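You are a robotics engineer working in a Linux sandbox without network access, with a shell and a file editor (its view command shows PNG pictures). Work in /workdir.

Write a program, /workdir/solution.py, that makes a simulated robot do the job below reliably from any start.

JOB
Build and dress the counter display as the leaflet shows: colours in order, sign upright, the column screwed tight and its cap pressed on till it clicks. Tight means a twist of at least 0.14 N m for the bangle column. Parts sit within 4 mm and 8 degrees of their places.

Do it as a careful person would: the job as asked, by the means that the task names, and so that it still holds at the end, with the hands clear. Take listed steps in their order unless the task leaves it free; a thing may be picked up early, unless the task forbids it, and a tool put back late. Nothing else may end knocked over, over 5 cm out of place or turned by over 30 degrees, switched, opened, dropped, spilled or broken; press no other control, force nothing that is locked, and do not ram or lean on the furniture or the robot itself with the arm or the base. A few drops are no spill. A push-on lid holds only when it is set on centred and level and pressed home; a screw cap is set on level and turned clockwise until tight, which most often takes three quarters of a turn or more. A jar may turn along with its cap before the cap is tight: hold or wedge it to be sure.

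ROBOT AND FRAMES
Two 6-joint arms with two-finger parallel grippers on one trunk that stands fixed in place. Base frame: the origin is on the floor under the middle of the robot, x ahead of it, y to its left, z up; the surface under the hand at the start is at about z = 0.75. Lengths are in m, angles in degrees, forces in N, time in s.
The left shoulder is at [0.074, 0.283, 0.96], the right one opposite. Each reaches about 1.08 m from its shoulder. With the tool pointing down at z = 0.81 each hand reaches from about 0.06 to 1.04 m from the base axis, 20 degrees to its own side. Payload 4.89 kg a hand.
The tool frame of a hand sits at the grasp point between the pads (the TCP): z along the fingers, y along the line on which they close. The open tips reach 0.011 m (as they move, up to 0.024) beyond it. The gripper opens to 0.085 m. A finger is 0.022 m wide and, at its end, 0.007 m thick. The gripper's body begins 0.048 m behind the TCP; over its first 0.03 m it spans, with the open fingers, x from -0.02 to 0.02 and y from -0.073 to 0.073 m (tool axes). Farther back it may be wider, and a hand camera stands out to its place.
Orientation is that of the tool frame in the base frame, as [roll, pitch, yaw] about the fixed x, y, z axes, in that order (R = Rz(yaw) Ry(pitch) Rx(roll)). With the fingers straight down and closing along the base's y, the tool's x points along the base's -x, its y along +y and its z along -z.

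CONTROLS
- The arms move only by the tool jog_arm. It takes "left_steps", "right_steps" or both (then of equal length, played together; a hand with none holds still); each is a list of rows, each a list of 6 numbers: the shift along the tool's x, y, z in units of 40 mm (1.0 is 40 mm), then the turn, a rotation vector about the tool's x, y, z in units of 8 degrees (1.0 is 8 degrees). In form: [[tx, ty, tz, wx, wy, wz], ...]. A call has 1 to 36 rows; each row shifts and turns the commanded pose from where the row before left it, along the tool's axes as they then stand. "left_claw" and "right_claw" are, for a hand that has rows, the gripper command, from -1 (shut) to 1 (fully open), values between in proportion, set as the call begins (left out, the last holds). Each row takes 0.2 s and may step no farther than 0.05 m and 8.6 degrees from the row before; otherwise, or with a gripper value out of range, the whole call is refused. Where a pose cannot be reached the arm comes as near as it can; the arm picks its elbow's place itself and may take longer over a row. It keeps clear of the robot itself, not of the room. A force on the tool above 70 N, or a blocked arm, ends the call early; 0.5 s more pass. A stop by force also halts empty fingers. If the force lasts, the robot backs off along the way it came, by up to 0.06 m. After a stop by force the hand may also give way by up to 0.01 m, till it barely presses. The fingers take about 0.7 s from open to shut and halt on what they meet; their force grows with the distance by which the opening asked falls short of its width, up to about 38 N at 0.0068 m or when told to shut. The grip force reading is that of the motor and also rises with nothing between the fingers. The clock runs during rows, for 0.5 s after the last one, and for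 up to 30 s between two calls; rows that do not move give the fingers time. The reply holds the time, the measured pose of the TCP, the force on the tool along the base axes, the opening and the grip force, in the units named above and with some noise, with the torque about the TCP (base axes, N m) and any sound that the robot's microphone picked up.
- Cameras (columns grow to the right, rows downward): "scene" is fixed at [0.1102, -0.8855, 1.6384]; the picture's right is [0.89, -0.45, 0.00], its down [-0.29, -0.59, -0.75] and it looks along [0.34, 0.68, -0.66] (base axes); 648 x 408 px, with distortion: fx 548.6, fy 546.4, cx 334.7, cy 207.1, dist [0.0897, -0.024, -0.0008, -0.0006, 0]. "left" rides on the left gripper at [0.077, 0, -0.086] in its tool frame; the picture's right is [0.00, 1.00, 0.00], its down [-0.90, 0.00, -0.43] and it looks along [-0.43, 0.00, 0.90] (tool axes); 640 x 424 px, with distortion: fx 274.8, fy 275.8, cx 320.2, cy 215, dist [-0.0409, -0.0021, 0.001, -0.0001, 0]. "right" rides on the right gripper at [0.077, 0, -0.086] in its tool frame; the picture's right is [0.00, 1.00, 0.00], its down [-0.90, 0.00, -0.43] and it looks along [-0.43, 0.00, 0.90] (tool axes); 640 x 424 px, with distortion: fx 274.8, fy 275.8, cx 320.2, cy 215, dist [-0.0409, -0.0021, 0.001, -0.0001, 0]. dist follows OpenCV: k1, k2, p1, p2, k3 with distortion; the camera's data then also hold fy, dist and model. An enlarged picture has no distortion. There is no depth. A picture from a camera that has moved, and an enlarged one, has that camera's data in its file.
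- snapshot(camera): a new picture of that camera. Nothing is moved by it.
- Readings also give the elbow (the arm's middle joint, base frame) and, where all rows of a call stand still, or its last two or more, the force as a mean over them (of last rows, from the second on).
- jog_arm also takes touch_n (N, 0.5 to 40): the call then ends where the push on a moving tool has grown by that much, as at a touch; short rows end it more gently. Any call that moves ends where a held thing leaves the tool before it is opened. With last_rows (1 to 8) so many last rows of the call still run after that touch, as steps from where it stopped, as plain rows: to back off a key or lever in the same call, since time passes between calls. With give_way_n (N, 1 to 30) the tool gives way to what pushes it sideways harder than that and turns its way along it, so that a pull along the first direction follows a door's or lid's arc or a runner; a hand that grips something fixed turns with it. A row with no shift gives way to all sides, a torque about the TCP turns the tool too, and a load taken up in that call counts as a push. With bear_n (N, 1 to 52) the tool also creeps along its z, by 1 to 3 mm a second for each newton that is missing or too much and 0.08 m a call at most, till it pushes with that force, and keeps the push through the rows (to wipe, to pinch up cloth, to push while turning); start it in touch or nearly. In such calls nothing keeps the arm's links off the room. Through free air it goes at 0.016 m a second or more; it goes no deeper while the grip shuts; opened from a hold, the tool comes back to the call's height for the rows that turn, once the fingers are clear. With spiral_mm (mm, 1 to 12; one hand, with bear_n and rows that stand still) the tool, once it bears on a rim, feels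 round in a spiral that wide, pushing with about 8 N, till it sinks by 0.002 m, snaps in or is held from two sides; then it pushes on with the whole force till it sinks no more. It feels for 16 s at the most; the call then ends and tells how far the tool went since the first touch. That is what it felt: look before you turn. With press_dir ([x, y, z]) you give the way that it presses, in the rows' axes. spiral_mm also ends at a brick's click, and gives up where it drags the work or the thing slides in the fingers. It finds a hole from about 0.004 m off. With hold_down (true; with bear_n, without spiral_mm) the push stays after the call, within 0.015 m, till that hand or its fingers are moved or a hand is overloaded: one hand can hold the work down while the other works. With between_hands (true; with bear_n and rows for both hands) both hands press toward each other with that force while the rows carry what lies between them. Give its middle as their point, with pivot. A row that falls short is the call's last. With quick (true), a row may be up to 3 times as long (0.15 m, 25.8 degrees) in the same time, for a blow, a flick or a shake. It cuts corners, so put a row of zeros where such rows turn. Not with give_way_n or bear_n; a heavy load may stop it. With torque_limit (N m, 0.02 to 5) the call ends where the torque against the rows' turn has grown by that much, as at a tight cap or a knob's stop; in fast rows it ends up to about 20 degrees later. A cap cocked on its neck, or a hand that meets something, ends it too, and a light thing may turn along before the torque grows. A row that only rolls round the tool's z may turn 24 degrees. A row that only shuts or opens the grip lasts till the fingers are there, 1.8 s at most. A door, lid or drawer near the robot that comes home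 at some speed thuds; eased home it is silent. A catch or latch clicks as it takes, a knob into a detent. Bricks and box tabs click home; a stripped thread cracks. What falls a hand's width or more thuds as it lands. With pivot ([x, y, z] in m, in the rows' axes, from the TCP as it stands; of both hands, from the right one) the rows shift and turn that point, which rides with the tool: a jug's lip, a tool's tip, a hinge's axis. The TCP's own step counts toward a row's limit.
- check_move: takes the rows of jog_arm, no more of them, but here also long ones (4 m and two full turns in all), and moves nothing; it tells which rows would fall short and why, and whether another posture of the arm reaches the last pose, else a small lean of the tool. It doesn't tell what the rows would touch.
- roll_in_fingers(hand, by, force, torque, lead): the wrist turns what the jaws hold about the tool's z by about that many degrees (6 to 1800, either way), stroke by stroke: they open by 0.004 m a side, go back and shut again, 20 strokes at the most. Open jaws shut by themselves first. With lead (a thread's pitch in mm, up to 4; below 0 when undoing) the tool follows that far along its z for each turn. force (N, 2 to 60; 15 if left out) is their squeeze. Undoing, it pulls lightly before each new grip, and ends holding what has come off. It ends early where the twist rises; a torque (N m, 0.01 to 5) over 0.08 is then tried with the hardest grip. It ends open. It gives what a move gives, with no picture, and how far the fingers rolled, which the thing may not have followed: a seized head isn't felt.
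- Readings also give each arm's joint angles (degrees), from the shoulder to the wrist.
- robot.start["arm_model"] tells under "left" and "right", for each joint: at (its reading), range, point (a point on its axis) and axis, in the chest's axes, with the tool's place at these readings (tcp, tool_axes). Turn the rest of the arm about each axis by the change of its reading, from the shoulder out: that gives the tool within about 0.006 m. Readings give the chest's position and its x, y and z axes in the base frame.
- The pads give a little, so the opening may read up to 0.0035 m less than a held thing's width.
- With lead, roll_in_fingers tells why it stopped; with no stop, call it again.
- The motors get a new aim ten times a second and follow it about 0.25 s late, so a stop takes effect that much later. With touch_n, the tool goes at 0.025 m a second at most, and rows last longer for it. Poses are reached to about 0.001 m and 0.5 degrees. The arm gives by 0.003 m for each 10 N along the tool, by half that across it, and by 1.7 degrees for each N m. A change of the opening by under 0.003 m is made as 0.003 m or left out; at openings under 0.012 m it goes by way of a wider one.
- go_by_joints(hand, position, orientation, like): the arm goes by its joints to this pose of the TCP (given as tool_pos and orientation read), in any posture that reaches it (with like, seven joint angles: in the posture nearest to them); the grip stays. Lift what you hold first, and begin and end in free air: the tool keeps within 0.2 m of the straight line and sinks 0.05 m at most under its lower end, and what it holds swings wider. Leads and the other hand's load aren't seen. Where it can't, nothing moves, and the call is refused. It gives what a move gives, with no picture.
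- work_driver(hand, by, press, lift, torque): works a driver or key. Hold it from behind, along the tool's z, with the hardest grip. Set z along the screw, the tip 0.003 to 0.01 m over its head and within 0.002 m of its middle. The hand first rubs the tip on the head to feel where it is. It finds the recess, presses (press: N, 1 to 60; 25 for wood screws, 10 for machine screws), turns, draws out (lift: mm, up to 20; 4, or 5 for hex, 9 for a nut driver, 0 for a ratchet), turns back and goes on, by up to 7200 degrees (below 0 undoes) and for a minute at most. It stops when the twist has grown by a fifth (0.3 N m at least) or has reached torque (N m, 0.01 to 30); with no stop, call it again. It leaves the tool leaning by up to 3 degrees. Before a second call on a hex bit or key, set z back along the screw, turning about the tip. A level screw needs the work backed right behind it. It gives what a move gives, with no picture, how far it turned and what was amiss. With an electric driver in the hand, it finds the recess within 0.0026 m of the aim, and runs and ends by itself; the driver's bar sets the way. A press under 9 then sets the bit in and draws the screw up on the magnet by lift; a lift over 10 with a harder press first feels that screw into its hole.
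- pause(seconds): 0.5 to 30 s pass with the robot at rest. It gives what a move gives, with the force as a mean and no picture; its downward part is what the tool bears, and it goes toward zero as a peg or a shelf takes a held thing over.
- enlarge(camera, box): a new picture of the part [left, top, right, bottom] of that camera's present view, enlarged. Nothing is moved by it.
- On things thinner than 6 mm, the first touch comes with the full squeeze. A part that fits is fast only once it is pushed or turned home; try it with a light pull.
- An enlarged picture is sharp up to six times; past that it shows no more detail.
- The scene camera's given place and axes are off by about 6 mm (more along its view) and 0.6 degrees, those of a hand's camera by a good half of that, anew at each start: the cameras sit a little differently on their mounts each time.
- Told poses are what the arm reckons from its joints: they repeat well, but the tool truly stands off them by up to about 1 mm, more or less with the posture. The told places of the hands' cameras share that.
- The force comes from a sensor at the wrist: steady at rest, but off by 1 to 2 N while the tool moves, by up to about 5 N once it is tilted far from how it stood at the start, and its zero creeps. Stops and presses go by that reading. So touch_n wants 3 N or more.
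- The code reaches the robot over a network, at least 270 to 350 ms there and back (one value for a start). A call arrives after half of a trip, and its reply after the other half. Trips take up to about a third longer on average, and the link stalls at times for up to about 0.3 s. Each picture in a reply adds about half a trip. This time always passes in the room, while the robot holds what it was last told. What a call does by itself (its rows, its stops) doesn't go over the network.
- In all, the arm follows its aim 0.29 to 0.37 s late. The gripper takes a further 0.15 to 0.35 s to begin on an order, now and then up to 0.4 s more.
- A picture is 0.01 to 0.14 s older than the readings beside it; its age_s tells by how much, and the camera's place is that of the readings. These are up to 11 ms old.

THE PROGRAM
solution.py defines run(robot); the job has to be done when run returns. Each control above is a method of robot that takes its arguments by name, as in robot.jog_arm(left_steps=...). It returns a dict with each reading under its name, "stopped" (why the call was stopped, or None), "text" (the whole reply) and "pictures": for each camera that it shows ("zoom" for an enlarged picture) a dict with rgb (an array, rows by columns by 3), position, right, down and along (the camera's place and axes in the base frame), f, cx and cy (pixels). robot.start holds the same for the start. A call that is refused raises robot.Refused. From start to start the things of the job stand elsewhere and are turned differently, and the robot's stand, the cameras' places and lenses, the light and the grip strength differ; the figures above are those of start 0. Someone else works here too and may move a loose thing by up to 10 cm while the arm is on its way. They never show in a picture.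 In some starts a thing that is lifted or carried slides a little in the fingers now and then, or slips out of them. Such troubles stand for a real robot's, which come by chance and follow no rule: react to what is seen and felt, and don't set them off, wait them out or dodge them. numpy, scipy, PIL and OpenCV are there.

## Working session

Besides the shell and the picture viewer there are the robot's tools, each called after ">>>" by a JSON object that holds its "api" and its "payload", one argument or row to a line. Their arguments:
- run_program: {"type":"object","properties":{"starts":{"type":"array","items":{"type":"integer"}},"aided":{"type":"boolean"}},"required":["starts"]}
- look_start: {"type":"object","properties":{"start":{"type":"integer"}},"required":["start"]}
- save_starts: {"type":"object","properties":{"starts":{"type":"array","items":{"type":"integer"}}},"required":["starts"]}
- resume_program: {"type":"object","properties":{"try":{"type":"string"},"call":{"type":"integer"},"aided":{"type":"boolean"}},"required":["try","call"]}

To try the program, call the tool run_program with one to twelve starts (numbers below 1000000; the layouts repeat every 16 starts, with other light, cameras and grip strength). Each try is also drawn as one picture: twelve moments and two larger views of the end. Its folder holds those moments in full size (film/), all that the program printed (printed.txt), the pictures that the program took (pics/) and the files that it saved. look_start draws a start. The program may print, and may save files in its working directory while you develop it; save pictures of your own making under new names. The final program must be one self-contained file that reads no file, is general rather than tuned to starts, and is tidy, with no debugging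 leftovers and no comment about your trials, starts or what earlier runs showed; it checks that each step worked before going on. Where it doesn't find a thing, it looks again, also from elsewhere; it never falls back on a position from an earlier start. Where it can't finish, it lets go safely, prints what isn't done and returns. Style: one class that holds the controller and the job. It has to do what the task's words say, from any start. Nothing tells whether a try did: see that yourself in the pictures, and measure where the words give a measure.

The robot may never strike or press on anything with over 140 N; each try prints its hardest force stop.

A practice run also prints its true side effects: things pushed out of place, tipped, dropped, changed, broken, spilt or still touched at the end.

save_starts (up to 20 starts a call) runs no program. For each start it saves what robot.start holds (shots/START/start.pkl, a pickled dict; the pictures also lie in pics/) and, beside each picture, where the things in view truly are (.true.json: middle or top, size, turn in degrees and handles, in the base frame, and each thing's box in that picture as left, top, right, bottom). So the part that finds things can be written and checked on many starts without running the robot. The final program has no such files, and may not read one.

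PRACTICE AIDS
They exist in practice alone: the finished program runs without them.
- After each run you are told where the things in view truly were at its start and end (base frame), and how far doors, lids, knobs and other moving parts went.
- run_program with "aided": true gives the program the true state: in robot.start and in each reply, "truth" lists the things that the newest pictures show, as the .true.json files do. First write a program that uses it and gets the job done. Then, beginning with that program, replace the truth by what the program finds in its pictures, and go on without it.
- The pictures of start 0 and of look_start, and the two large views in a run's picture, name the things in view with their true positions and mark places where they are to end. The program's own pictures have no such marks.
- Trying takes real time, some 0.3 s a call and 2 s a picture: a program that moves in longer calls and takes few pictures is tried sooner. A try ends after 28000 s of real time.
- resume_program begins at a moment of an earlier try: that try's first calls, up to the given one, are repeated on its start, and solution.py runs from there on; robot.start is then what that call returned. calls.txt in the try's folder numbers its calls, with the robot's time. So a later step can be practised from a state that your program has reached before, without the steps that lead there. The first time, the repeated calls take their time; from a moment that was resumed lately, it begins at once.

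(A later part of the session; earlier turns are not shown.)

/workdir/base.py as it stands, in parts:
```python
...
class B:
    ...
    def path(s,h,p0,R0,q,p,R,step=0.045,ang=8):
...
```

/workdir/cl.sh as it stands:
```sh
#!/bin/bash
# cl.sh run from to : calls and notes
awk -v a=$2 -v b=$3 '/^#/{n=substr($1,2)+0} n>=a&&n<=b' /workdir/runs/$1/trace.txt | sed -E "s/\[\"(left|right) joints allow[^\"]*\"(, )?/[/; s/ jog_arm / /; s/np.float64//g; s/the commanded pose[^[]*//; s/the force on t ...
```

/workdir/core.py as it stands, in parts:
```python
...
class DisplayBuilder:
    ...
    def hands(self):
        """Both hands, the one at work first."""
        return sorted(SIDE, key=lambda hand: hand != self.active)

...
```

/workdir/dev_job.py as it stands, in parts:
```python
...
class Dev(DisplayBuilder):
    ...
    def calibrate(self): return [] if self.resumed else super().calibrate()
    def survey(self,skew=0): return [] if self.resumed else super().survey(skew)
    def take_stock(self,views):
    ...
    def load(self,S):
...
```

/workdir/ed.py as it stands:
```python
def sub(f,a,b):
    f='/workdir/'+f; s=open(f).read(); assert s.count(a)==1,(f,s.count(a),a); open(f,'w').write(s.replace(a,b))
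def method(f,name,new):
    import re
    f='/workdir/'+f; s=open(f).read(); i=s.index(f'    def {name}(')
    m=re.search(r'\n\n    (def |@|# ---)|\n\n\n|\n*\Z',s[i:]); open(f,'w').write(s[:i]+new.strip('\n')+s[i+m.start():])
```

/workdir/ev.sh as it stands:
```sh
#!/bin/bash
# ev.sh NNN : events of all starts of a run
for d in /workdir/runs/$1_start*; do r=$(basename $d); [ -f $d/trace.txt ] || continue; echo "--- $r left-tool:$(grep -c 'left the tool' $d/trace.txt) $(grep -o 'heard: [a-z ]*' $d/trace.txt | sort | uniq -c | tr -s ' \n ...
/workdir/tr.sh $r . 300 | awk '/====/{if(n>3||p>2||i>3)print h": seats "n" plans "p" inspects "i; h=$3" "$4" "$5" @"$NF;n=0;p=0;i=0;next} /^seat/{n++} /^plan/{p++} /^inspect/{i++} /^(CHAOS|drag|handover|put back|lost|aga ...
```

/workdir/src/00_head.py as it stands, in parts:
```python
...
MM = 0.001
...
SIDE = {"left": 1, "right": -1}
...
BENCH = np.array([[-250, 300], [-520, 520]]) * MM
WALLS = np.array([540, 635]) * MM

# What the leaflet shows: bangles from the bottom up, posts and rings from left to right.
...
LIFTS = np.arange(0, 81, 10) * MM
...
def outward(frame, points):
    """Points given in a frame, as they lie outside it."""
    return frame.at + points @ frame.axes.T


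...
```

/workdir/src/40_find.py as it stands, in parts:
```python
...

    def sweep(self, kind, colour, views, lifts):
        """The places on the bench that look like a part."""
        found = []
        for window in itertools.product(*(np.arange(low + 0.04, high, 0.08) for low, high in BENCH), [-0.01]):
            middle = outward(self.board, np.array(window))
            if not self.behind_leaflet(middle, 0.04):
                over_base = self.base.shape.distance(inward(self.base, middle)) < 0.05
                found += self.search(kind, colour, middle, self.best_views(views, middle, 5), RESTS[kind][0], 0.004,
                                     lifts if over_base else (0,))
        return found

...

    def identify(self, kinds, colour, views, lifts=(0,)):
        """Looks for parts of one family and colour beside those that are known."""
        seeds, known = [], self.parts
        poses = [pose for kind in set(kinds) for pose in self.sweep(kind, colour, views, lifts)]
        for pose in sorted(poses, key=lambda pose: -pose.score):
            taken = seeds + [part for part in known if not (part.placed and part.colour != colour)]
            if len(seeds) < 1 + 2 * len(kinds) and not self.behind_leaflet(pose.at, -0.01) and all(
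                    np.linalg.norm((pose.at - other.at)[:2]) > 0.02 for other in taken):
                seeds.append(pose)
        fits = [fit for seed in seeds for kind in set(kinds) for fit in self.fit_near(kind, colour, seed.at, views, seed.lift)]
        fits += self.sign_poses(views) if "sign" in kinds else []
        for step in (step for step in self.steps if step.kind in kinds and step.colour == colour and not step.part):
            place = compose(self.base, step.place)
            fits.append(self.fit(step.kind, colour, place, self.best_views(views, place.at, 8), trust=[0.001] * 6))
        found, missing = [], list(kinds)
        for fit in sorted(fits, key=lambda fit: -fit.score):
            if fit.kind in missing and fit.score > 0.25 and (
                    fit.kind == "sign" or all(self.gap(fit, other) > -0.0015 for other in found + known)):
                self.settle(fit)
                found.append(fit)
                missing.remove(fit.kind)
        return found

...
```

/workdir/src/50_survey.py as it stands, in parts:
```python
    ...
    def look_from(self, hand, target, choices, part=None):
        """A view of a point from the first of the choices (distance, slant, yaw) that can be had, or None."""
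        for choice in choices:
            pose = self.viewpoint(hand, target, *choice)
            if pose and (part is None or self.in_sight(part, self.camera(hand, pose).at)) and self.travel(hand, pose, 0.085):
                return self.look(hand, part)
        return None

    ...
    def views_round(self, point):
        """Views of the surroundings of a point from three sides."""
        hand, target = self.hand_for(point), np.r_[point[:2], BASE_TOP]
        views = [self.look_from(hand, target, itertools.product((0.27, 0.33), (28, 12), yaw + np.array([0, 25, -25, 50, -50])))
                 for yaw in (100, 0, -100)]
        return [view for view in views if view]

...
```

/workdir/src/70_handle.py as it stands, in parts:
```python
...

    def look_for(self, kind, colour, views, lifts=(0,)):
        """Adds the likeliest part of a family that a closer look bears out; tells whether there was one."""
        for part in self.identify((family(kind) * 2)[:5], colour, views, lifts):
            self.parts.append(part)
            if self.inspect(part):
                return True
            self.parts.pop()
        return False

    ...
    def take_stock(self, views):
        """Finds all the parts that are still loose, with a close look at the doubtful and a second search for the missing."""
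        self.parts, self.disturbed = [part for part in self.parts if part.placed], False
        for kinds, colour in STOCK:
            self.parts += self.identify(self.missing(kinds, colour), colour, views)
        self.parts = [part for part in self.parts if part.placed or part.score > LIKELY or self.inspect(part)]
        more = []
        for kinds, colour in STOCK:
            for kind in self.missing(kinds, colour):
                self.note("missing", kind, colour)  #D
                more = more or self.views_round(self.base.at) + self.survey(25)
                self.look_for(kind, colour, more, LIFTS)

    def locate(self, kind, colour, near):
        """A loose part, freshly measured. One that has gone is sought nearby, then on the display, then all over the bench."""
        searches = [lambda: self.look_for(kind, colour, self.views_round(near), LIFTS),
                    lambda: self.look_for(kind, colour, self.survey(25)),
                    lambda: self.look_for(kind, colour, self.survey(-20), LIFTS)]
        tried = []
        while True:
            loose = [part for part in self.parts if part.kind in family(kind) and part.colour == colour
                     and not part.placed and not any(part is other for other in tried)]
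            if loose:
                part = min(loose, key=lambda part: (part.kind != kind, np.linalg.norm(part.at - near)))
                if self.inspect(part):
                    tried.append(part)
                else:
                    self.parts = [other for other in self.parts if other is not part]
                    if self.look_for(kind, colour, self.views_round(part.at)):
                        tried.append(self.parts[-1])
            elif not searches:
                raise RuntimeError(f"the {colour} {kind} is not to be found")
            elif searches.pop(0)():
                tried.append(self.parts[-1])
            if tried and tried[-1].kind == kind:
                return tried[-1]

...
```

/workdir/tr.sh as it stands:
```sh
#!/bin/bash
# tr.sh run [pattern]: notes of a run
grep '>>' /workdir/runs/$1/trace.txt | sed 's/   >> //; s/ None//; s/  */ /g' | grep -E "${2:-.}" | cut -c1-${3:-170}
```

>>> {"api": "run_program", "payload": {
  "starts": [58,59,60,61,62,63],
  "aided": true
}}

```text
start 58: the program ran to its end; ended at 3109 s after 1269 calls; force stops 0; side effects: none; picture: runs/035_start58/film.png
truly, at the start (base frame, m): short ring post middle [0.712, 0.242, 0.788], turned 111.0 degrees; resin ring middle [0.45, 0.306, 0.767], turned -116.0 degrees; medium ring post middle [0.665, 0.201, 0.797], turned -90.0 degrees; resin ring middle [0.4, 0.328, 0.767], turned 54.0 degrees; tall ring post middle [0.572, 0.186, 0.802], turned 101.0 degrees; resin ring middle [0.496, 0.314, 0.767], turned -15.0 degrees; medium ring post middle [0.707, 0.285, 0.795], turned 106.0 degrees; resin ring middle [0.449, 0.156, 0.767], turned 151.0 degrees; short ring post middle [0.721, 0.148, 0.776], turned -10.0 degrees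; resin ring middle [0.631, 0.376, 0.763], turned 48.0 degrees; sign holder middle [0.61, 0.32, 0.812], turned -90.0 degrees; sign holder middle [0.61, 0.26, 0.812], turned -90.0 degrees; display sign middle [0.445, 0.0, 0.794], turned -90.0 degrees; small resin bangle middle [0.533, -0.384, 0.765], turned -141.0 degrees; small resin bangle middle [0.401, -0.226, 0.769], turned -92.0 degrees; small resin bangle middle [0.43, -0.34, 0.769], turned -155.0 degrees
truly, at the end (base frame, m): short ring post middle [0.556, -0.05, 0.796], turned 19.0 degrees; resin ring middle [0.555, 0.127, 0.801], turned -166.0 degrees; medium ring post middle [0.555, 0.082, 0.803], turned -131.0 degrees; resin ring middle [0.555, 0.082, 0.815], turned 11.0 degrees; tall ring post middle [0.556, 0.038, 0.81], turned 59.0 degrees; resin ring middle [0.556, 0.039, 0.829], turned -10.0 degrees; medium ring post middle [0.556, -0.006, 0.803], turned 95.0 degrees; resin ring middle [0.555, -0.006, 0.815], turned 104.0 degrees; short ring post middle [0.556, 0.126, 0.796], turned 14.0 degrees; resin ring middle [0.556, -0.05, 0.801], turned -122.0 degrees; sign holder middle [0.641, -0.04, 0.818], turned -90.0 degrees; sign holder middle [0.641, 0.116, 0.818], turned -90.0 degrees; display sign middle [0.641, 0.036, 0.876], turned -90.0 degrees; small resin bangle middle [0.601, -0.107, 0.789], turned -50.0 degrees; small resin bangle middle [0.6, -0.106, 0.803], turned -98.0 degrees; small resin bangle middle [0.6, -0.106, 0.817], turned -155.0 degrees
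DONE
calls 1269 cpu 532 time 3109.0

start 59: the program ran to its end; ended at 3303 s after 1212 calls; force stops 0; side effects: none; picture: runs/035_start59/film.png
truly, at the start (base frame, m): short ring post middle [0.713, 0.295, 0.776], turned -123.0 degrees; resin ring middle [0.493, 0.403, 0.767], turned 31.0 degrees; medium ring post middle [0.703, 0.219, 0.761], turned -83.0 degrees; resin ring middle [0.324, 0.155, 0.755], turned 6.0 degrees; tall ring post middle [0.511, 0.236, 0.802], turned 34.0 degrees; resin ring middle [0.448, 0.4, 0.767], turned -95.0 degrees; medium ring post middle [0.655, 0.311, 0.795], turned 48.0 degrees; resin ring middle [0.331, 0.043, 0.755], turned 57.0 degrees; short ring post middle [0.652, 0.062, 0.788], turned -126.0 degrees; resin ring middle [0.387, 0.372, 0.767], turned 165.0 degrees; sign holder middle [0.56, 0.37, 0.812], turned -90.0 degrees; sign holder middle [0.56, 0.31, 0.812], turned -90.0 degrees; display sign middle [0.395, 0.05, 0.794], turned -90.0 degrees; small resin bangle middle [0.458, -0.304, 0.769], turned -140.0 degrees; small resin bangle middle [0.331, -0.187, 0.765], turned -164.0 degrees; small resin bangle middle [0.357, -0.332, 0.764], turned 2.0 degrees
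truly, at the end (base frame, m): short ring post middle [0.505, 0.001, 0.796], turned -136.0 degrees; resin ring middle [0.493, 0.403, 0.767], turned 31.0 degrees; medium ring post middle [0.505, 0.132, 0.803], turned -150.0 degrees; resin ring middle [0.324, 0.155, 0.755], turned 6.0 degrees; tall ring post middle [0.511, 0.236, 0.802], turned 34.0 degrees; resin ring middle [0.448, 0.4, 0.767], turned -95.0 degrees; medium ring post middle [0.934, -0.269, 0.762], turned -1.0 degrees; resin ring middle [0.331, 0.043, 0.755], turned 57.0 degrees; short ring post middle [0.504, 0.176, 0.796], turned 28.0 degrees; resin ring middle [0.387, 0.372, 0.767], turned 165.0 degrees; sign holder middle [0.59, 0.01, 0.818], turned -90.0 degrees; sign holder middle [0.59, 0.166, 0.818], turned -90.0 degrees; display sign middle [0.589, 0.088, 0.876], turned -90.0 degrees; small resin bangle middle [0.551, -0.056, 0.789], turned -146.0 degrees; small resin bangle middle [0.55, -0.055, 0.803], turned -166.0 degrees; small resin bangle middle [0.551, -0.056, 0.817], turned -91.0 degrees
FAIL 12 the white medium post is not to be found
calls 1212 cpu 808 time 3302.3

start 60: the program ran to its end; ended at 3215 s after 1272 calls; force stops 0; side effects: none; picture: runs/035_start60/film.png
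truly, at the start (base frame, m): short ring post middle [0.715, 0.237, 0.79], turned -90.0 degrees; resin ring middle [0.492, 0.296, 0.767], turned 88.0 degrees; medium ring post middle [0.752, -0.146, 0.795], turned -60.0 degrees; resin ring middle [0.549, 0.318, 0.767], turned 101.0 degrees; tall ring post middle [0.537, 0.202, 0.802], turned 66.0 degrees; resin ring middle [0.617, 0.241, 0.767], turned -9.0 degrees; medium ring post middle [0.771, 0.231, 0.783], turned -132.0 degrees; resin ring middle [0.431, -0.048, 0.755], turned 95.0 degrees; short ring post middle [0.829, 0.18, 0.762], turned -87.0 degrees; resin ring middle [0.531, 0.134, 0.767], turned -72.0 degrees; sign holder middle [0.66, 0.27, 0.812], turned -90.0 degrees; sign holder middle [0.66, 0.21, 0.812], turned -90.0 degrees; display sign middle [0.495, -0.05, 0.794], turned -90.0 degrees; small resin bangle middle [0.601, -0.423, 0.768], turned -5.0 degrees; small resin bangle middle [0.452, -0.264, 0.769], turned 44.0 degrees; small resin bangle middle [0.521, -0.434, 0.765], turned 80.0 degrees
truly, at the end (base frame, m): short ring post middle [0.606, 0.077, 0.796], turned -86.0 degrees; resin ring middle [0.604, 0.077, 0.801], turned 44.0 degrees; medium ring post middle [0.606, 0.032, 0.803], turned -103.0 degrees; resin ring middle [0.604, 0.033, 0.815], turned 62.0 degrees; tall ring post middle [0.606, -0.012, 0.81], turned -5.0 degrees; resin ring middle [0.605, -0.012, 0.829], turned -6.0 degrees; medium ring post middle [0.606, -0.055, 0.803], turned -180.0 degrees; resin ring middle [0.606, -0.055, 0.815], turned 93.0 degrees; short ring post middle [0.607, -0.1, 0.796], turned -124.0 degrees; resin ring middle [0.606, -0.1, 0.801], turned -124.0 degrees; sign holder middle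 [0.691, -0.09, 0.818], turned -90.0 degrees; sign holder middle [0.691, 0.066, 0.818], turned -90.0 degrees; display sign middle [0.691, -0.012, 0.876], turned -90.0 degrees; small resin bangle middle [0.652, -0.155, 0.789], turned -66.0 degrees; small resin bangle middle [0.651, -0.155, 0.803], turned 37.0 degrees; small resin bangle middle [0.653, -0.156, 0.817], turned 180.0 degrees
DONE
calls 1272 cpu 450 time 3214.5

start 61: the program ran to its end; ended at 4181 s after 1582 calls; force stops 0; side effects: none; picture: runs/035_start61/film.png
truly, at the start (base frame, m): short ring post middle [0.75, 0.202, 0.776], turned -19.0 degrees; resin ring middle [0.413, 0.077, 0.767], turned 85.0 degrees; medium ring post middle [0.701, 0.013, 0.795], turned 51.0 degrees; resin ring middle [0.397, -0.026, 0.767], turned -107.0 degrees; tall ring post middle [0.688, 0.339, 0.79], turned 132.0 degrees; resin ring middle [0.438, 0.31, 0.767], turned -48.0 degrees; medium ring post middle [0.764, 0.248, 0.761], turned 89.0 degrees; resin ring middle [0.484, 0.076, 0.767], turned 93.0 degrees; short ring post middle [0.705, 0.065, 0.788], turned 139.0 degrees; resin ring middle [0.38, 0.248, 0.755], turned 119.0 degrees; sign holder middle [0.61, 0.27, 0.812], turned -90.0 degrees; sign holder middle [0.61, 0.21, 0.812], turned -90.0 degrees; display sign middle [0.445, -0.05, 0.794], turned -90.0 degrees; small resin bangle middle [0.506, -0.429, 0.766], turned -60.0 degrees; small resin bangle middle [0.426, -0.273, 0.769], turned 10.0 degrees; small resin bangle middle [0.588, -0.279, 0.769], turned 143.0 degrees
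truly, at the end (base frame, m): short ring post middle [0.554, -0.1, 0.796], turned -74.0 degrees; resin ring middle [0.554, 0.076, 0.801], turned 137.0 degrees; medium ring post middle [0.555, 0.033, 0.803], turned -106.0 degrees; resin ring middle [0.555, 0.033, 0.815], turned -67.0 degrees; tall ring post middle [0.554, -0.012, 0.81], turned 101.0 degrees; resin ring middle [0.554, -0.011, 0.829], turned 34.0 degrees; medium ring post middle [0.554, -0.056, 0.803], turned -169.0 degrees; resin ring middle [0.553, -0.057, 0.815], turned 152.0 degrees; short ring post middle [0.555, 0.076, 0.796], turned -176.0 degrees; resin ring middle [0.554, -0.1, 0.801], turned 52.0 degrees; sign holder middle [0.639, -0.09, 0.818], turned -90.0 degrees; sign holder middle [0.64, 0.066, 0.818], turned -90.0 degrees; display sign middle [0.64, -0.012, 0.876], turned -90.0 degrees; small resin bangle middle [0.6, -0.155, 0.789], turned -55.0 degrees; small resin bangle middle [0.6, -0.156, 0.803], turned 9.0 degrees; small resin bangle middle [0.599, -0.155, 0.817], turned 143.0 degrees
DONE
calls 1582 cpu 814 time 4181.1

start 62: the program ran to its end; ended at 3422 s after 1383 calls; force stops 0; side effects: none; picture: runs/035_start62/film.png
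truly, at the start (base frame, m): short ring post middle [0.693, 0.201, 0.776], turned 19.0 degrees; resin ring middle [0.388, 0.299, 0.767], turned -78.0 degrees; medium ring post middle [0.654, 0.082, 0.795], turned -92.0 degrees; resin ring middle [0.346, 0.13, 0.767], turned 138.0 degrees; tall ring post middle [0.338, 0.198, 0.79], turned -24.0 degrees; resin ring middle [0.486, 0.21, 0.767], turned 3.0 degrees; medium ring post middle [0.703, 0.012, 0.771], turned -116.0 degrees; resin ring middle [0.44, 0.119, 0.767], turned -71.0 degrees; short ring post middle [0.56, 0.151, 0.79], turned -90.0 degrees; resin ring middle [0.363, 0.026, 0.767], turned -2.0 degrees; sign holder middle [0.56, 0.27, 0.812], turned -90.0 degrees; sign holder middle [0.56, 0.21, 0.812], turned -90.0 degrees; display sign middle [0.395, -0.05, 0.794], turned -90.0 degrees; small resin bangle middle [0.486, -0.437, 0.764], turned -59.0 degrees; small resin bangle middle [0.329, -0.24, 0.765], turned -131.0 degrees; small resin bangle middle [0.429, -0.342, 0.769], turned 8.0 degrees
truly, at the end (base frame, m): short ring post middle [0.506, -0.1, 0.796], turned 3.0 degrees; resin ring middle [0.506, 0.076, 0.801], turned -13.0 degrees; medium ring post middle [0.506, 0.032, 0.803], turned -12.0 degrees; resin ring middle [0.506, 0.032, 0.815], turned -171.0 degrees; tall ring post middle [0.506, -0.012, 0.81], turned 14.0 degrees; resin ring middle [0.506, -0.013, 0.829], turned -3.0 degrees; medium ring post middle [0.506, -0.056, 0.803], turned -175.0 degrees; resin ring middle [0.505, -0.056, 0.815], turned -28.0 degrees; short ring post middle [0.506, 0.076, 0.796], turned -77.0 degrees; resin ring middle [0.505, -0.1, 0.801], turned 135.0 degrees; sign holder middle [0.591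, -0.09, 0.818], turned -90.0 degrees; sign holder middle [0.591, 0.066, 0.818], turned -90.0 degrees; display sign middle [0.591, -0.012, 0.876], turned -90.0 degrees; small resin bangle middle [0.551, -0.155, 0.789], turned 25.0 degrees; small resin bangle middle [0.552, -0.156, 0.803], turned -133.0 degrees; small resin bangle middle [0.551, -0.157, 0.817], turned -4.0 degrees
DONE
calls 1383 cpu 537 time 3422.1

start 63: the program ran to its end; ended at 2931 s after 1166 calls; force stops 0; side effects: none; picture: runs/035_start63/film.png
truly, at the start (base frame, m): short ring post middle [0.73, 0.081, 0.761], turned -84.0 degrees; resin ring middle [0.433, 0.183, 0.767], turned -29.0 degrees; medium ring post middle [0.721, 0.139, 0.761], turned 93.0 degrees; resin ring middle [0.335, 0.009, 0.761], turned 105.0 degrees; tall ring post middle [0.512, 0.291, 0.802], turned 80.0 degrees; resin ring middle [0.658, 0.36, 0.767], turned 83.0 degrees; medium ring post middle [0.699, 0.293, 0.783], turned 48.0 degrees; resin ring middle [0.421, 0.39, 0.767], turned -152.0 degrees; short ring post middle [0.671, 0.237, 0.776], turned 7.0 degrees; resin ring middle [0.623, 0.438, 0.755], turned -67.0 degrees; sign holder middle [0.56, 0.37, 0.812], turned -90.0 degrees; sign holder middle [0.56, 0.31, 0.812], turned -90.0 degrees; display sign middle [0.395, 0.05, 0.794], turned -90.0 degrees; small resin bangle middle [0.501, -0.187, 0.769], turned 30.0 degrees; small resin bangle middle [0.44, -0.28, 0.769], turned -170.0 degrees; small resin bangle middle [0.347, -0.123, 0.769], turned -71.0 degrees
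truly, at the end (base frame, m): short ring post middle [0.504, 0.001, 0.796], turned -154.0 degrees; resin ring middle [0.505, 0.175, 0.801], turned 19.0 degrees; medium ring post middle [0.504, 0.044, 0.803], turned 63.0 degrees; resin ring middle [0.504, 0.132, 0.815], turned 62.0 degrees; tall ring post middle [0.504, 0.088, 0.81], turned 130.0 degrees; resin ring middle [0.504, 0.088, 0.829], turned 70.0 degrees; medium ring post middle [0.505, 0.132, 0.803], turned 91.0 degrees; resin ring middle [0.504, 0.043, 0.815], turned -103.0 degrees; short ring post middle [0.505, 0.176, 0.796], turned 3.0 degrees; resin ring middle [0.505, 0.0, 0.801], turned -110.0 degrees; sign holder middle [0.59, 0.011, 0.818], turned -90.0 degrees; sign holder middle [0.591, 0.166, 0.818], turned -90.0 degrees; display sign middle [0.59, 0.088, 0.876], turned -90.0 degrees; small resin bangle middle [0.55, -0.055, 0.789], turned 27.0 degrees; small resin bangle middle [0.55, -0.056, 0.803], turned -172.0 degrees; small resin bangle middle [0.55, -0.055, 0.817], turned -68.0 degrees
DONE
calls 1166 cpu 509 time 2931.1
```

```bash
cd /workdir; ./ev.sh 035 | grep -v -E ': lost|seats [0-3] plans [0-2] ' | cut -c1-130; for s in 58 59 60 61 62 63; do ./tr.sh 035_start$s '^missing|^undone' 60 | tr '\n' ';'; echo; done
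```

```text
--- 035_start58 left-tool:0  1 heard: snap 5 heard: thud 
1 holder gold @102: seats 4 plans 1 inspects 2
6 bangle pink @336: CHAOS drop 7 16 [-114. -269. 99.]
7 bangle black @440: CHAOS drop 3 10 [ -10. -217. 91.]
8 cap gold @542: CHAOS drop 6 16 [ 64. -270. 92.]
10 short post @689: CHAOS drop 3 26 [118. 241. 119.]
12 medium post @819: CHAOS drop 13 25 [ 15. 98. 182.]
16 ring green @1093: CHAOS drop 13 18 [-45. 65. 88.]
--- 035_start59 left-tool:0  1 heard: snap 5 heard: thud 
1 holder gold @93: seats 4 plans 1 inspects 2
6 bangle pink @334: CHAOS drop 12 18 [ -59. -199. 108.]
7 bangle black @437: CHAOS drop 3 11 [ -60. -214. 91.]
8 cap gold @534: CHAOS drop 5 17 [ 75. -316. 93.]
9 short post @643: CHAOS drop 8 28 [ 87. 28. 174.]
- - - @712: again 0
- - - @712: seats 1 plans 3 inspects 5
12 medium post @833: CHAOS drop 24 34 [-27. -37. 149.]
- - - @900: inspect tall post white s0.18 tilt67.3 moved[-17.68 19.29 -6.22]
- - - @900: inspect medium post white s0.29 tilt76.3 moved[ -6.21 0.07 -10.31]
- - - @900: inspect short post white s0.31 tilt83.9 moved[-19.07 -6.67 -2.18]
stock 18
12 medium post @1083: inspect tall post white s0.21 tilt85.8 moved[-17.49 -15.98 -13.18]
12 medium post @1083: inspect tall post white s0.31 tilt89.2 moved[-18.92 -5.34 -0.26]
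12 medium post @1083: inspect medium post white s0.28 tilt54.1 moved[-10.79 13.74 -7.61]
12 medium post @1083: FAIL the white medium post is not to be found
--- 035_start60 left-tool:0  1 heard: snap 4 heard: thud 
6 bangle pink @315: inspect bangle pink s0.40 tilt17.9 moved[ 3. -1.17 -38.51] err[ 3.49 -0.32 3.86] t0
8 cap gold @378: CHAOS drop 10 16 [ 21. -158. 92.]
- - - @446: seats 3 plans 3 inspects 6
11 medium post @599: CHAOS drop 15 22 [-41. 81. 181.]
13 tall post @711: CHAOS drop 6 18 [-90. 197. 123.]
14 ring red @833: CHAOS drop 2 18 [-152. 345. 64.]
15 ring orange @954: CHAOS drop 4 18 [-94. 367. 88.]
17 ring blue @1100: CHAOS drop 8 15 [-114. -3. 89.]
--- 035_start61 left-tool:2  1 heard: snap 1 heard: thud 
0 holder gold @68: seats 4 plans 1 inspects 2
3 column white @157: seats 3 plans 3 inspects 5
4 bangle teal @291: CHAOS drop 8 20 [ -56. -290. 96.]
7 bangle black @444: CHAOS drop 10 15 [ -44. -178. 117.]
8 cap gold @564: CHAOS drop 9 15 [ 5. -166. 92.]
- - - @630: seats 3 plans 3 inspects 6
9 short post @708: seats 4 plans 1 inspects 2
12 medium post @919: CHAOS drop 9 26 [-68. 145. 98.]
13 tall post @1149: CHAOS drop 13 23 [ -0. 145. 123.]
16 ring green @1385: CHAOS drop 14 20 [-60. 90. 89.]
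--- 035_start62 left-tool:2  1 heard: snap 3 heard: thud 
3 column white @152: seats 5 plans 2 inspects 4
4 bangle teal @268: inspect bangle teal s0.13 tilt16.0 moved[ 0.71 -0.3 0.11]
4 bangle teal @268: CHAOS drop 12 20 [ -34. -211. 91.]
6 bangle pink @434: CHAOS drop 6 14 [ -85. -247. 97.]
- - - @501: inspect bangle pink s0.42 tilt21.1 moved[ 1.69 -0.68 -39.14] err[1.66 0.59 2.22] t0
7 bangle black @540: inspect bangle black s0.49 tilt0.0 moved[ 0.31 0.35 -0.26]
8 cap gold @565: CHAOS drop 4 16 [ 70. -311. 93.]
- - - @632: seats 4 plans 1 inspects 4
9 short post @681: CHAOS drop 2 14 [ 14. 201. 86.]
13 tall post @863: CHAOS drop 13 19 [-40. 36. 123.]
15 ring orange @1075: CHAOS drop 7 15 [-131. 137. 88.]
--- 035_start63 left-tool:1  1 heard: snap 3 heard: thud 
3 column white @267: seats 3 plans 3 inspects 5
8 cap gold @530: CHAOS drop 7 17 [ 68. -266. 93.]
16 ring green @871: CHAOS drop 9 23 [ 71. 237. 154.]
18 ring purple @1014: CHAOS drop 7 29 [ 70. 360. 154.]
undone sign wine;
undone medium post white;missing medium post white;

missing medium post white;missing tall post white;

missing short post white;
```

```bash
cd /workdir; ls runs/035_start59/film | tr '\n' ' '; ./tr.sh 035_start58 'undone|^off|CHAOS|==== (step|rev)|inspect sign' 130 | grep -B4 -A6 undone;  ./tr.sh 035_start59 'undone|^off|CHAOS|==== (step|rev)|inspect' 130 | grep -B4 -A4 undone
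```

```text
00_0s.png 01_65s.png 02_179s.png 03_290s.png 04_459s.png 05_708s.png 06_1112s.png 07_1392s.png 08_1745s.png 09_2180s.png 10_2978s.png 11_3303s.png off [ 0.2 -0.1 0.2] 0.0
off [0.9 0.2 0.2] 0.0
inspect sign wine s0.66 tilt0.0 moved[ 0.09 -2.56 -0.12] err[-0.49 -0.2 0.18] t0
off [ 0.1 -2.6 -0.1] 0.0
undone sign wine
==== review - - - call 954
off [0.1 0.4 0.2] 0.0
off [0.1 0.3 0.2] 0.0
off [0.9 0.5 0.2] 0.0
==== step 2 sign wine call 966
inspect sign wine s0.65 tilt0.0 moved[ 0.09 -0.09 -0.02] err[-0.27 -0.1 0.42] t0
off [ 101. -213.6 -29.7] 90.5
CHAOS drop 24 34 [-27. -37. 149.]
==== review - - - call 900
inspect tall post white s0.18 tilt67.3 moved[-17.68 19.29 -6.22]
undone medium post white
inspect short post white s0.63 tilt0.3 moved[1.13 0.8 0.68] err[-0.45 0.21 0.24] t0
off [1.1 0.8 0.4] 0.0
inspect short post white s0.57 tilt0.0 moved[-0.11 0.64 0.07] err[ 0.15 1.05 -0.37] t0
off [-0.1 0.6 0.4] 0.0
```

View /workdir/runs/035_start59/pics/000_scene.png

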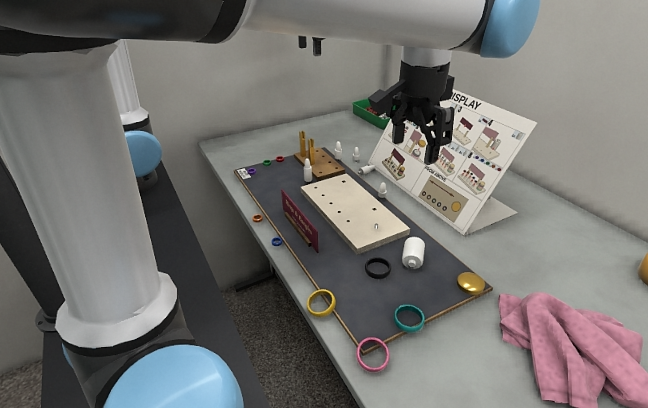

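```bash
cd /workdir; export OMP_NUM_THREADS=1 OPENBLAS_NUM_THREADS=1; ./cl.sh 035_start59 850 1085 140 | grep '>>' | grep -v truth | cut -c1-150 | head -40; python3 - <<'E'
import pickle,sys
sys.path.insert(0,'/workdir')
from core import *
S,P=pickle.load(open('/workdir/runs/035_start59/pics.pkl','rb')); print([(p[0],p[1],p[2].kind,round(float(p[2].score),2)) for p in P if 895<p[0]<930])
E
```

```text
   >> base 0.83 [-0.14  0.47  0.  ] 0.19
   >> stock 19 [(blue,ring,0.44)]
   >> ==== review - - - call 900
   >> fits [0.1,0.1,0.17,0.14,0.15,0.15,0.16,0.15,0.13,0.15,0.14,0.09,0.09,0.09,0.1,0.1,0.1,0.1,0.11,0.11,0.17,0.13,0.2,0.17,0.13,0.14]
   >> fits [0.1,0.11,0.15,0.14,0.14,0.14,0.15,0.14,0.14,0.14,0.15,0.1,0.1,0.1,0.1,0.11,0.11,0.13,0.11,0.12,0.14,0.14,0.16,0.17,0.14,0.13]
   >> inspect tall post white s0.18 tilt67.3 moved[-17.68  19.29  -6.22]
   >> undone medium post white
   >> fits [0.63,0.62]
   >> inspect short post white s0.63 tilt0.3 moved[1.13 0.8  0.68] err[-0.45  0.21  0.24] t0
   >> off [1.1 0.8 0.4] 0.0
   >> fits [0.63,0.68]
   >> inspect short post white s0.57 tilt0.0 moved[-0.11  0.64  0.07] err[ 0.15  1.05 -0.37] t0
   >> off [-0.1  0.6  0.4] 0.0
   >> fits [0.78,0.89,0.55,0.37,0.57,0.56]
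   >> inspect sign wine s0.74 tilt0.0 moved[ 0.48  0.78 -0.07] err[ 0.32  0.78 -0.01] t0
   >> ink 0.599
   >> off [ 0.5  0.8 -0.1] 0.0
   >> fits [0.2,0.34,0.31,0.28,0.31,0.3,0.32,0.27,0.26,0.32,0.18,0.19,0.2,0.16,0.22,0.16,0.2,0.13,0.16,0.34,0.3,0.32,0.3,0.31,0.27]
   >> fits [0.19,0.24,0.22,0.25,0.23,0.24,0.23,0.27,0.21,0.24,0.19,0.18,0.19,0.17,0.19,0.18,0.18,0.21,0.18,0.29,0.24,0.28,0.28,0.26,0.24]
   >> inspect medium post white s0.29 tilt76.3 moved[ -6.21   0.07 -10.31]
   >> missing medium post white
   >> fits [0.18,0.25,0.3,0.3,0.28,0.28,0.27,0.29,0.25,0.28,0.16,0.17,0.17,0.1,0.12,0.11,0.06,0.07,0.07,0.29,0.3,0.31,0.34,0.3,0.26]
   >> fits [0.21,0.28,0.25,0.25,0.27,0.25,0.21,0.29,0.24,0.24,0.19,0.2,0.18,0.12,0.12,0.13,0.08,0.07,0.07,0.28,0.27,0.3,0.3,0.3,0.28]
   >> inspect short post white s0.31 tilt83.9 moved[-19.07  -6.67  -2.18]
   >> stock 18 [(blue,ring,0.45)]
   >> ==== review - - - call 1037
   >> fits [0.64,0.68]
   >> inspect short post white s0.57 tilt0.0 moved[1.2  0.6  0.05] err[-0.38  0.01 -0.38] t0
   >> off [1.2 0.6 0.4] 0.0
   >> fits [0.62,0.69]
   >> inspect short post white s0.57 tilt0.0 moved[-0.11  0.61  0.07] err[ 0.15  1.01 -0.37] t0
   >> off [-0.1  0.6  0.4] 0.0
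   >> fits [0.74,0.91,0.61,0.35,0.61,0.6]
   >> inspect sign wine s0.76 tilt0.0 moved[ 0.26  0.56 -0.07] err[ 0.1   0.56 -0.01] t0
   >> ink 0.596
   >> off [ 0.3  0.6 -0.1] 0.0
   >> ==== step 11 medium post white call 1051
   >> fits [0.83,0.81,0.26,0.24,0.17,0.49,0.23]
   >> inspect medium post white s0.83 tilt90.2 moved[ 0.24 -0.09 -0.62] err[-0.81  0.33 -1.1 ] t90
   >> off [ -94.5 -275.5  -29.7] 90.2
[(908, 'inspect', 'tall post', 0.18), (908, 'inspect', 'tall post', 0.18), (908, 'inspect', 'tall post', 0.18), (908, 'inspect', 'tall post', 0.18), (912, 'inspect', 'short post', 0.63), (912, 'inspect', 'short post', 0.63), (916, 'inspect', 'short post', 0.57), (916, 'inspect', 'short post', 0.57), (922, 'inspect', 'sign', 0.74), (922, 'inspect', 'sign', 0.74), (922, 'inspect', 'sign', 0.74)]
```

```bash
cd /workdir; ./cl.sh 035_start59 805 851 150 | cut -c1-160 | grep -v fits
```

```text
#805 left 8 p=[0.608,-0.1697,0.8356] F=[0.3,0.3,-0.9] M=[-0.05,0.04,0.0] w=0.0416 g=0.1
   >> advance call 805
#806 left 4 p=[0.608,-0.1698,0.9406] F=[0.2,0.5,-0.2] M=[-0.06,0.02,0.01] w=0.0413 g=0.0
#807 left 36 {c1.0} p=[0.6368,0.2964,0.8769] F=[0.1,0.9,0.3] M=[-0.13,0.02,-0.01] w=0.0851 g=0.1
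#808 left 1 {c1.0} p=[0.6368,0.2964,0.8771] F=[0.2,1.0,0.3] M=[-0.14,0.03,-0.01] w=0.0851 g=0.0
#810 left 17 {c1.0} p=[0.6367,0.3262,0.877] F=[-0.6,0.1,0.0] M=[0.0,-0.12,0.02] w=0.0851 g=0.0
   >> inspect medium post white s0.72 tilt0.3 moved[-0.13  0.38  0.35] err[-0.65  0.45  0.35] t0
   >> off [149.4 179.8  -7.6] 0.0
   >> plan (left,True,0,0.0,0.1,12,9,0.0)
#812 left 2 p=[0.6367,0.3262,0.8888] F=[-1.1,0.5,-1.0] M=[-0.08,-0.18,0.02] w=0.0851 g=0.1
#813 left 13 {c-0.04} p=[0.6537,0.3113,0.847] F=[0.1,0.7,-0.1] M=[-0.09,0.01,0.04] w=0.0409 g=0.2
   >> last medium post white s0.70 tilt0.0 moved[ 0.03 -0.01  0.  ] err[-0.62  0.44  0.  ] t0
#815 left 7 {touch_n: 6} p=[0.6547,0.3119,0.8145] F=[-0.3,0.2,-0.7] M=[-0.03,-0.05,0.01] w=0.0409 g=0.0
#816 left 9 {touch_n: 6} p=[0.6541,0.312,0.8025] F=[0.3,0.4,-0.4] M=[-0.05,0.03,0.02] w=0.0409 g=0.0
#817 left 3 {c-0.69} p=[0.6542,0.312,0.8026] F=[0.4,0.6,-0.2] M=[-0.06,0.04,0.01] w=0.0228 g=22.3
#818 left 18 {touch_n: 10} p=[0.6543,0.3118,0.8328] F=[-0.5,0.3,-0.2] M=[-0.04,-0.07,0.0] w=0.0228 g=22.6
#819 left 22 p=[0.5036,0.1322,0.8345] F=[0.1,0.6,-0.7] M=[-0.09,-0.01,0.01] w=0.0228 g=22.4
   >> holes [1 2 3] [[-0.18,-1.08],[0.46,-0.39],[0.49,-0.29]]
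   >> held medium post white s0.57 tilt0.1  err[-0.19 -0.24 -0.1 ] t0 [ 0.07  0.   -0.  ] 0.0 [0.88 0.6  0.6  0.49 0.62 0.33 0.4  0.52]
#822 left 5 {touch_n: 10} p=[0.5036,0.132,0.8268] F=[0.0,0.6,-0.2] M=[-0.08,-0.02,0.03] w=0.0228 g=22.8
#823 left 12 {touch_n: 5} p=[0.504,0.1324,0.8106] F=[0.3,0.7,-0.1] M=[-0.1,-0.04,0.03] w=0.0228 g=22.9 row 11 : TOUCH;
   >> seat [-0.1 -0.1  0.4]
#824 left 9 {touch_n: 12} p=[0.5041,0.1323,0.8106] F=[0.7,0.8,-0.5] M=[-0.13,0.08,0.03] w=0.0228 g=22.7 row 5 : TOUCH;
   >> push [ 0.  -0.2  0.4]
#825 left 3 {c-0.04} p=[0.5041,0.1323,0.8106] F=[0.5,0.7,-0.7] M=[-0.1,0.06,0.02] w=0.0416 g=0.0
#826 left 8 p=[0.5039,0.1322,0.8558] F=[-0.2,0.6,-1.2] M=[-0.08,-0.03,0.0] w=0.0416 g=0.1
#827 left 2 p=[0.5038,0.1323,0.8761] F=[0.0,0.2,-1.0] M=[-0.03,-0.03,0.0] w=0.0416 g=0.1
#828 left 12 {c1.0} p=[0.5485,0.0513,0.9732] F=[0.1,0.2,-0.9] M=[-0.03,0.05,0.01] w=0.0851 g=0.1
   >> base 0.78 [0.04 0.55 0.  ] 0.11
   >> advance call 829
#830 left 9 {c1.0} p=[0.4855,0.1173,0.8852] F=[0.0,0.7,-0.5] M=[-0.08,-0.02,-0.02] w=0.0851 g=0.0
#832 left 13 {c1.0} p=[0.4859,0.1472,0.8851] F=[-1.3,1.0,-0.1] M=[-0.12,-0.2,0.02] w=0.0851 g=0.0
   >> inspect medium post white s0.61 tilt0.0 moved[-0.13  0.49 -0.38] err[-0.82  0.35 -0.38] t0
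   >> off [ 0.1 -0.   0.4] 0.0
   >> ==== step 12 medium post white call 833
#834 left 10 {c1.0} p=[0.3491,0.3598,1.0989] F=[-0.2,0.1,-0.5] M=[-0.01,-0.04,0.02] w=0.0851 g=0.1
#835 right 13 {c1.0} p=[0.5865,-0.1845,0.8553] F=[2.1,0.2,0.8] M=[-0.05,0.33,0.05] w=0.0848 g=0.2
#837 right 17 {c1.0} p=[0.5865,-0.1546,0.8553] F=[2.5,-0.3,0.6] M=[0.04,0.37,-0.03] w=0.0848 g=0.1
   >> inspect medium post white s0.85 tilt90.5 moved[-0.67  0.43 -0.44] err[-0.35  0.29 -0.11] t90
   >> off [ 101.  -213.6  -29.7] 90.5
   >> plan (right,True,45,2.5,4.8,12,7,0.0)
#839 right 2 p=[0.5864,-0.1547,0.8892] F=[1.7,0.0,0.0] M=[-0.01,0.23,-0.05] w=0.0848 g=0.1
#840 right 16 {c-0.04} p=[0.5644,-0.1692,0.8216] F=[1.9,0.0,0.5] M=[0.01,0.24,0.0] w=0.0413 g=0.0
   >> last medium post white s0.77 tilt90.5 moved[-0.06  0.21  0.  ] err[-0.41  0.5  -0.11] t90
#842 right 7 {touch_n: 6} p=[0.5878,-0.1688,0.7981] F=[1.8,0.2,0.5] M=[-0.03,0.26,-0.01] w=0.0413 g=0.1
#843 right 9 {touch_n: 6} p=[0.5962,-0.1691,0.79] F=[1.7,0.7,0.9] M=[-0.08,0.28,-0.06] w=0.0413 g=0.1
#844 right 3 {c-0.69} p=[0.5962,-0.1691,0.79] F=[1.7,0.6,1.1] M=[-0.07,0.28,-0.06] w=0.0228 g=22.2
#845 right 18 {touch_n: 10} p=[0.5961,-0.1692,0.8197] F=[1.9,0.0,-0.3] M=[0.0,0.18,-0.02] w=0.0228 g=21.8
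#846 right 24 p=[0.5019,0.0202,0.9391] F=[2.4,-0.2,0.1] M=[0.02,0.27,-0.06] w=0.0228 g=21.7
   >> CHAOS drop 24 34 [-27. -37. 149.]
#847 right 3 {c-0.27} p=[0.4871,0.0491,0.9407] F=[2.6,0.4,0.3] M=[-0.03,0.3,-0.12] w=0.0317 g=0.1  [heard: thud,thud]
#848 right 3 {c-0.69} p=[0.4872,0.0491,0.9408] F=[2.6,0.4,0.3] M=[-0.04,0.29,-0.13] w=0.0125 g=0.0
   >> lost
#849 right 3 {c-0.25} p=[0.4872,0.0491,0.9408] F=[2.8,0.1,0.2] M=[-0.01,0.31,-0.11] w=0.0317 g=0.0
#850 right 8 p=[0.4566,0.0584,0.9724] F=[2.2,0.0,-0.6] M=[0.0,0.17,-0.07] w=0.0317 g=0.0
#851 right 28 {c1.0} p=[0.5489,0.0515,0.9735] F=[1.4,0.1,1.3] M=[-0.03,0.15,0.01] w=0.0851 g=0.0
   >> truth sign ([0.589,0.088,0.876],0,-90.0) at 852
   >> base 0.83 [-0.14  0.47  0.  ] 0.19
```

```bash
cd /workdir; cat > /tmp/e4.py <<'E'
import sys; sys.path.insert(0,'/workdir')
from ed import *
sub('src/00_head.py','''WALLS = np.array([540, 635]) * MM
''','''TABLE = np.array([[-250, 520], [-680, 620]]) * MM
WALLS = np.array([540, 635]) * MM

# The views of each hand's half of the bench, and of the table beyond it: a point in m, a yaw and a slant.
BENCH_VIEWS = ((-0.14, 0.1, 0, 12), (-0.14, 0.33, 0, 12), (0.11, 0.33, 0, 30), (0.13, 0.11, 0, 30), (0.1, 0.3, 70, 35),
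               (-0.12, 0.32, 90, 35), (-0.16, 0.12, -90, 30), (0.11, 0.14, -90, 30), (0.08, 0.1, -160, 20),
               (0.05, 0.32, -150, 25))
TABLE_VIEWS = ((0.38, 0.34, 0, 25), (0.38, 0.34, -60, 25), (0.36, 0.4, 60, 25), (0.3, 0.52, 20, 25), (0.1, 0.52, 30, 25),
               (0.1, 0.52, 100, 25), (-0.1, 0.52, 80, 25))
''')
method('src/50_survey.py','survey','''
    def survey(self, skew=0, sights=BENCH_VIEWS):
        """Views from several sides, each hand taking its own half of the table."""
        views = []
        for hand, (x, y, yaw, slant) in itertools.product(self.hands(), sights):
            target = outward(self.board, np.array([x, y * SIDE[hand], -0.01]))
            yaws = (yaw + skew + np.array([0, 30, -30])) * SIDE[hand]
            views.append(self.look_from(hand, target, itertools.product((0.28, 0.33), (slant, slant / 3, slant + 15), yaws)))
        return [view for view in views if view]
''')
sub('src/40_find.py','''    def sweep(self, kind, colour, views, lifts):
        """The places on the bench that look like a part."""''','''    def sweep(self, kind, colour, views, area=BENCH, lifts=(0,)):
        """The places in an area that look like a part."""''')
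sub('src/40_find.py','for low, high in BENCH)','for low, high in area)')
sub('src/40_find.py','def identify(self, kinds, colour, views, lifts=(0,)):','def identify(self, kinds, colour, views, **where):')
sub('src/40_find.py','self.sweep(kind, colour, views, lifts)]','self.sweep(kind, colour, views, **where)]')
sub('src/70_handle.py','def look_for(self, kind, colour, views, lifts=(0,)):','def look_for(self, kind, colour, views, **where):')
sub('src/70_handle.py','[:5], colour, views, lifts):','[:5], colour, views, **where):')
sub('src/70_handle.py','more, LIFTS)','more, lifts=LIFTS)')
sub('src/70_handle.py','self.views_round(near), LIFTS),','self.views_round(near), lifts=LIFTS),')
sub('src/70_handle.py','self.survey(-20), LIFTS)]','''self.survey(-20), lifts=LIFTS),
                    lambda: self.look_for(kind, colour, self.survey(0, TABLE_VIEWS), area=TABLE)]''')
sub('src/70_handle.py','then on the display, then all over the bench."""','then on the display, then farther and farther out."""')
sub('dev_job.py','def survey(self,skew=0): return [] if self.resumed else super().survey(skew)','def survey(self,*a): return [] if self.resumed else super().survey(*a)')
E
python3 /tmp/e4.py; python3 build.py dev_job from=035_start59:1083 VERBOSE=True UNTIL=14
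```

```text
resume at call 1083
```

>>> {"api": "resume_program", "payload": {
  "try": "035_start59",
  "call": 1083,
  "aided": true
}}

```text
start 59: the program ran to its end; ended at 3988 s after 316 calls; force stops 0; side effects: none; picture: runs/036_start59/film.png
truly, at the start (base frame, m): short ring post middle [0.713, 0.295, 0.776], turned -123.0 degrees; resin ring middle [0.493, 0.403, 0.767], turned 31.0 degrees; medium ring post middle [0.703, 0.219, 0.761], turned -83.0 degrees; resin ring middle [0.324, 0.155, 0.755], turned 6.0 degrees; tall ring post middle [0.511, 0.236, 0.802], turned 34.0 degrees; resin ring middle [0.448, 0.4, 0.767], turned -95.0 degrees; medium ring post middle [0.655, 0.311, 0.795], turned 48.0 degrees; resin ring middle [0.331, 0.043, 0.755], turned 57.0 degrees; short ring post middle [0.652, 0.062, 0.788], turned -126.0 degrees; resin ring middle [0.387, 0.372, 0.767], turned 165.0 degrees; sign holder middle [0.56, 0.37, 0.812], turned -90.0 degrees; sign holder middle [0.56, 0.31, 0.812], turned -90.0 degrees; display sign middle [0.395, 0.05, 0.794], turned -90.0 degrees; small resin bangle middle [0.458, -0.304, 0.769], turned -140.0 degrees; small resin bangle middle [0.331, -0.187, 0.765], turned -164.0 degrees; small resin bangle middle [0.357, -0.332, 0.764], turned 2.0 degrees
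truly, at the end (base frame, m): short ring post middle [0.505, 0.0, 0.796], turned -136.0 degrees; resin ring middle [0.493, 0.403, 0.767], turned 31.0 degrees; medium ring post middle [0.505, 0.132, 0.803], turned -150.0 degrees; resin ring middle [0.324, 0.155, 0.755], turned 6.0 degrees; tall ring post middle [0.505, 0.088, 0.81], turned 63.0 degrees; resin ring middle [0.448, 0.4, 0.767], turned -95.0 degrees; medium ring post middle [0.504, 0.044, 0.803], turned 42.0 degrees; resin ring middle [0.331, 0.043, 0.755], turned 57.0 degrees; short ring post middle [0.504, 0.176, 0.796], turned 28.0 degrees; resin ring middle [0.387, 0.372, 0.767], turned 165.0 degrees; sign holder middle [0.59, 0.01, 0.818], turned -90.0 degrees; sign holder middle [0.59, 0.166, 0.818], turned -90.0 degrees; display sign middle [0.589, 0.088, 0.876], turned -90.0 degrees; small resin bangle middle [0.551, -0.056, 0.789], turned -146.0 degrees; small resin bangle middle [0.55, -0.056, 0.803], turned -166.0 degrees; small resin bangle middle [0.551, -0.056, 0.817], turned -91.0 degrees
9, 0.25, 0.1, 0.08, 0.07, 0.1, 0.09, 0.07, 0.09, 0.09, 0.08, 0.51, 0.28, 0.26, 0.25, 0.21, 0.46]
1329 inspect tall post white s0.53 tilt89.8 moved[-24.04  -7.88   0.29] None
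1333 fits [0.5, 0.81, 0.48, 0.28, 0.52, 0.33, 0.52, 0.47, 0.35, 0.46, 0.49, 0.49, 0.5, 0.48, 0.27, 0.26, 0.29, 0.29, 0.23, 0.8, 0.33, 0.52, 0.21, 0.16, 0.24]
1333 inspect tall post white s0.83 tilt90.1 moved[-12.47   7.24  -0.11] err[-0.77  0.46  0.49] t90
1337 fits [0.8, 0.76, 0.35, 0.48, 0.21, 0.18, 0.23]
1337 inspect tall post white s0.80 tilt90.1 moved[ 0.08 -0.07 -0.3 ] err[-0.69  0.39  0.19] t90
1337 off [-69.3 169.7 -36.4] 90.1
1337 plan ('left', False, 90, 3.3, 4.2, 5, 12, 0.0)
1340 last tall post white s0.76 tilt90.1 moved[0.29 0.1  0.  ] err[-0.4   0.49  0.19] t90
1346 held tall post white s0.64 tilt90.2  err[-0.97 -0.59  0.12] t90 [ 0.41  0.   -0.  ] 0.0 [1.08 0.72 0.72 0.53 0.73 0.47 0.72 0.72]
1348 seat [-0.8 -1.   0.5]
1350 advance call 1350
1355 fits [0.13, 0.11, 0.09, 0.13, 0.13, 0.11, 0.12, 0.13, 0.13, 0.12, 0.1, 0.12, 0.1, 0.1, 0.1, 0.1, 0.09, 0.08, 0.09, 0.14, 0.13, 0.13, 0.13, 0.14, 0.13]
1359 fits [0.09, 0.11, 0.08, 0.08, 0.1, 0.1, 0.11, 0.11, 0.11, 0.11, 0.08, 0.09, 0.08, 0.08, 0.08, 0.08, 0.06, 0.06, 0.06, 0.11, 0.11, 0.11, 0.11, 0.11, 0.11]
1359 inspect medium post white s0.12 tilt54.8 moved[ 21.92 -19.59   7.64] None
1369 fits [0.25, 0.38, 0.3, 0.29, 0.31, 0.33, 0.33, 0.27, 0.27, 0.26, 0.23, 0.24, 0.3, 0.23, 0.25, 0.25, 0.22, 0.27, 0.29, 0.37, 0.3, 0.37, 0.27, 0.32, 0.22]
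1373 fits [0.25, 0.28, 0.24, 0.27, 0.26, 0.29, 0.27, 0.27, 0.26, 0.25, 0.21, 0.24, 0.23, 0.21, 0.22, 0.21, 0.2, 0.24, 0.23, 0.29, 0.25, 0.29, 0.23, 0.25, 0.22]
1373 inspect medium post white s0.30 tilt60.9 moved[-8.73 -1.19  5.33] None
1377 fits [0.85, 0.82, 0.36, 0.26, 0.21, 0.21, 0.23]
1377 inspect tall post white s0.85 tilt90.0 moved[-0.11  0.6   0.28] err[-1.09  0.11 -0.2 ] t90
1377 off [-20.9 201.6 -35.8] 90.0
1377 plan ('left', True, 45, 2.2, 5.0, 7, 3, 0.0)
1380 last tall post white s0.82 tilt90.0 moved[-0.28  0.2  -0.  ] err[-1.37  0.31 -0.2 ] t90
1386 holes [] []
1387 held tall post white s0.69 tilt0.4  err[ 0.28 -0.18  0.89] t1 [0.43 0.   0.  ] 0.0 [0.99 0.7  0.61 0.7  0.6  0.22 0.54 0.39]
1389 seat [ 0.8 -0.7  1.8]
1390 push [ 0.7 -0.7  1.7]
1395 base 0.79 [-0.07  0.52  0.  ] 0.22
1395 advance call 1395
1399 fits [0.63, 0.67]
1399 inspect tall post white s0.56 tilt0.0 moved[-0.16  0.82 -1.59] err[-0.68  0.54 -0.38] t0
1399 off [0.5 0.1 0.4] 0.0
ENOUGH
calls 1399 cpu 687 time 3987.2
```

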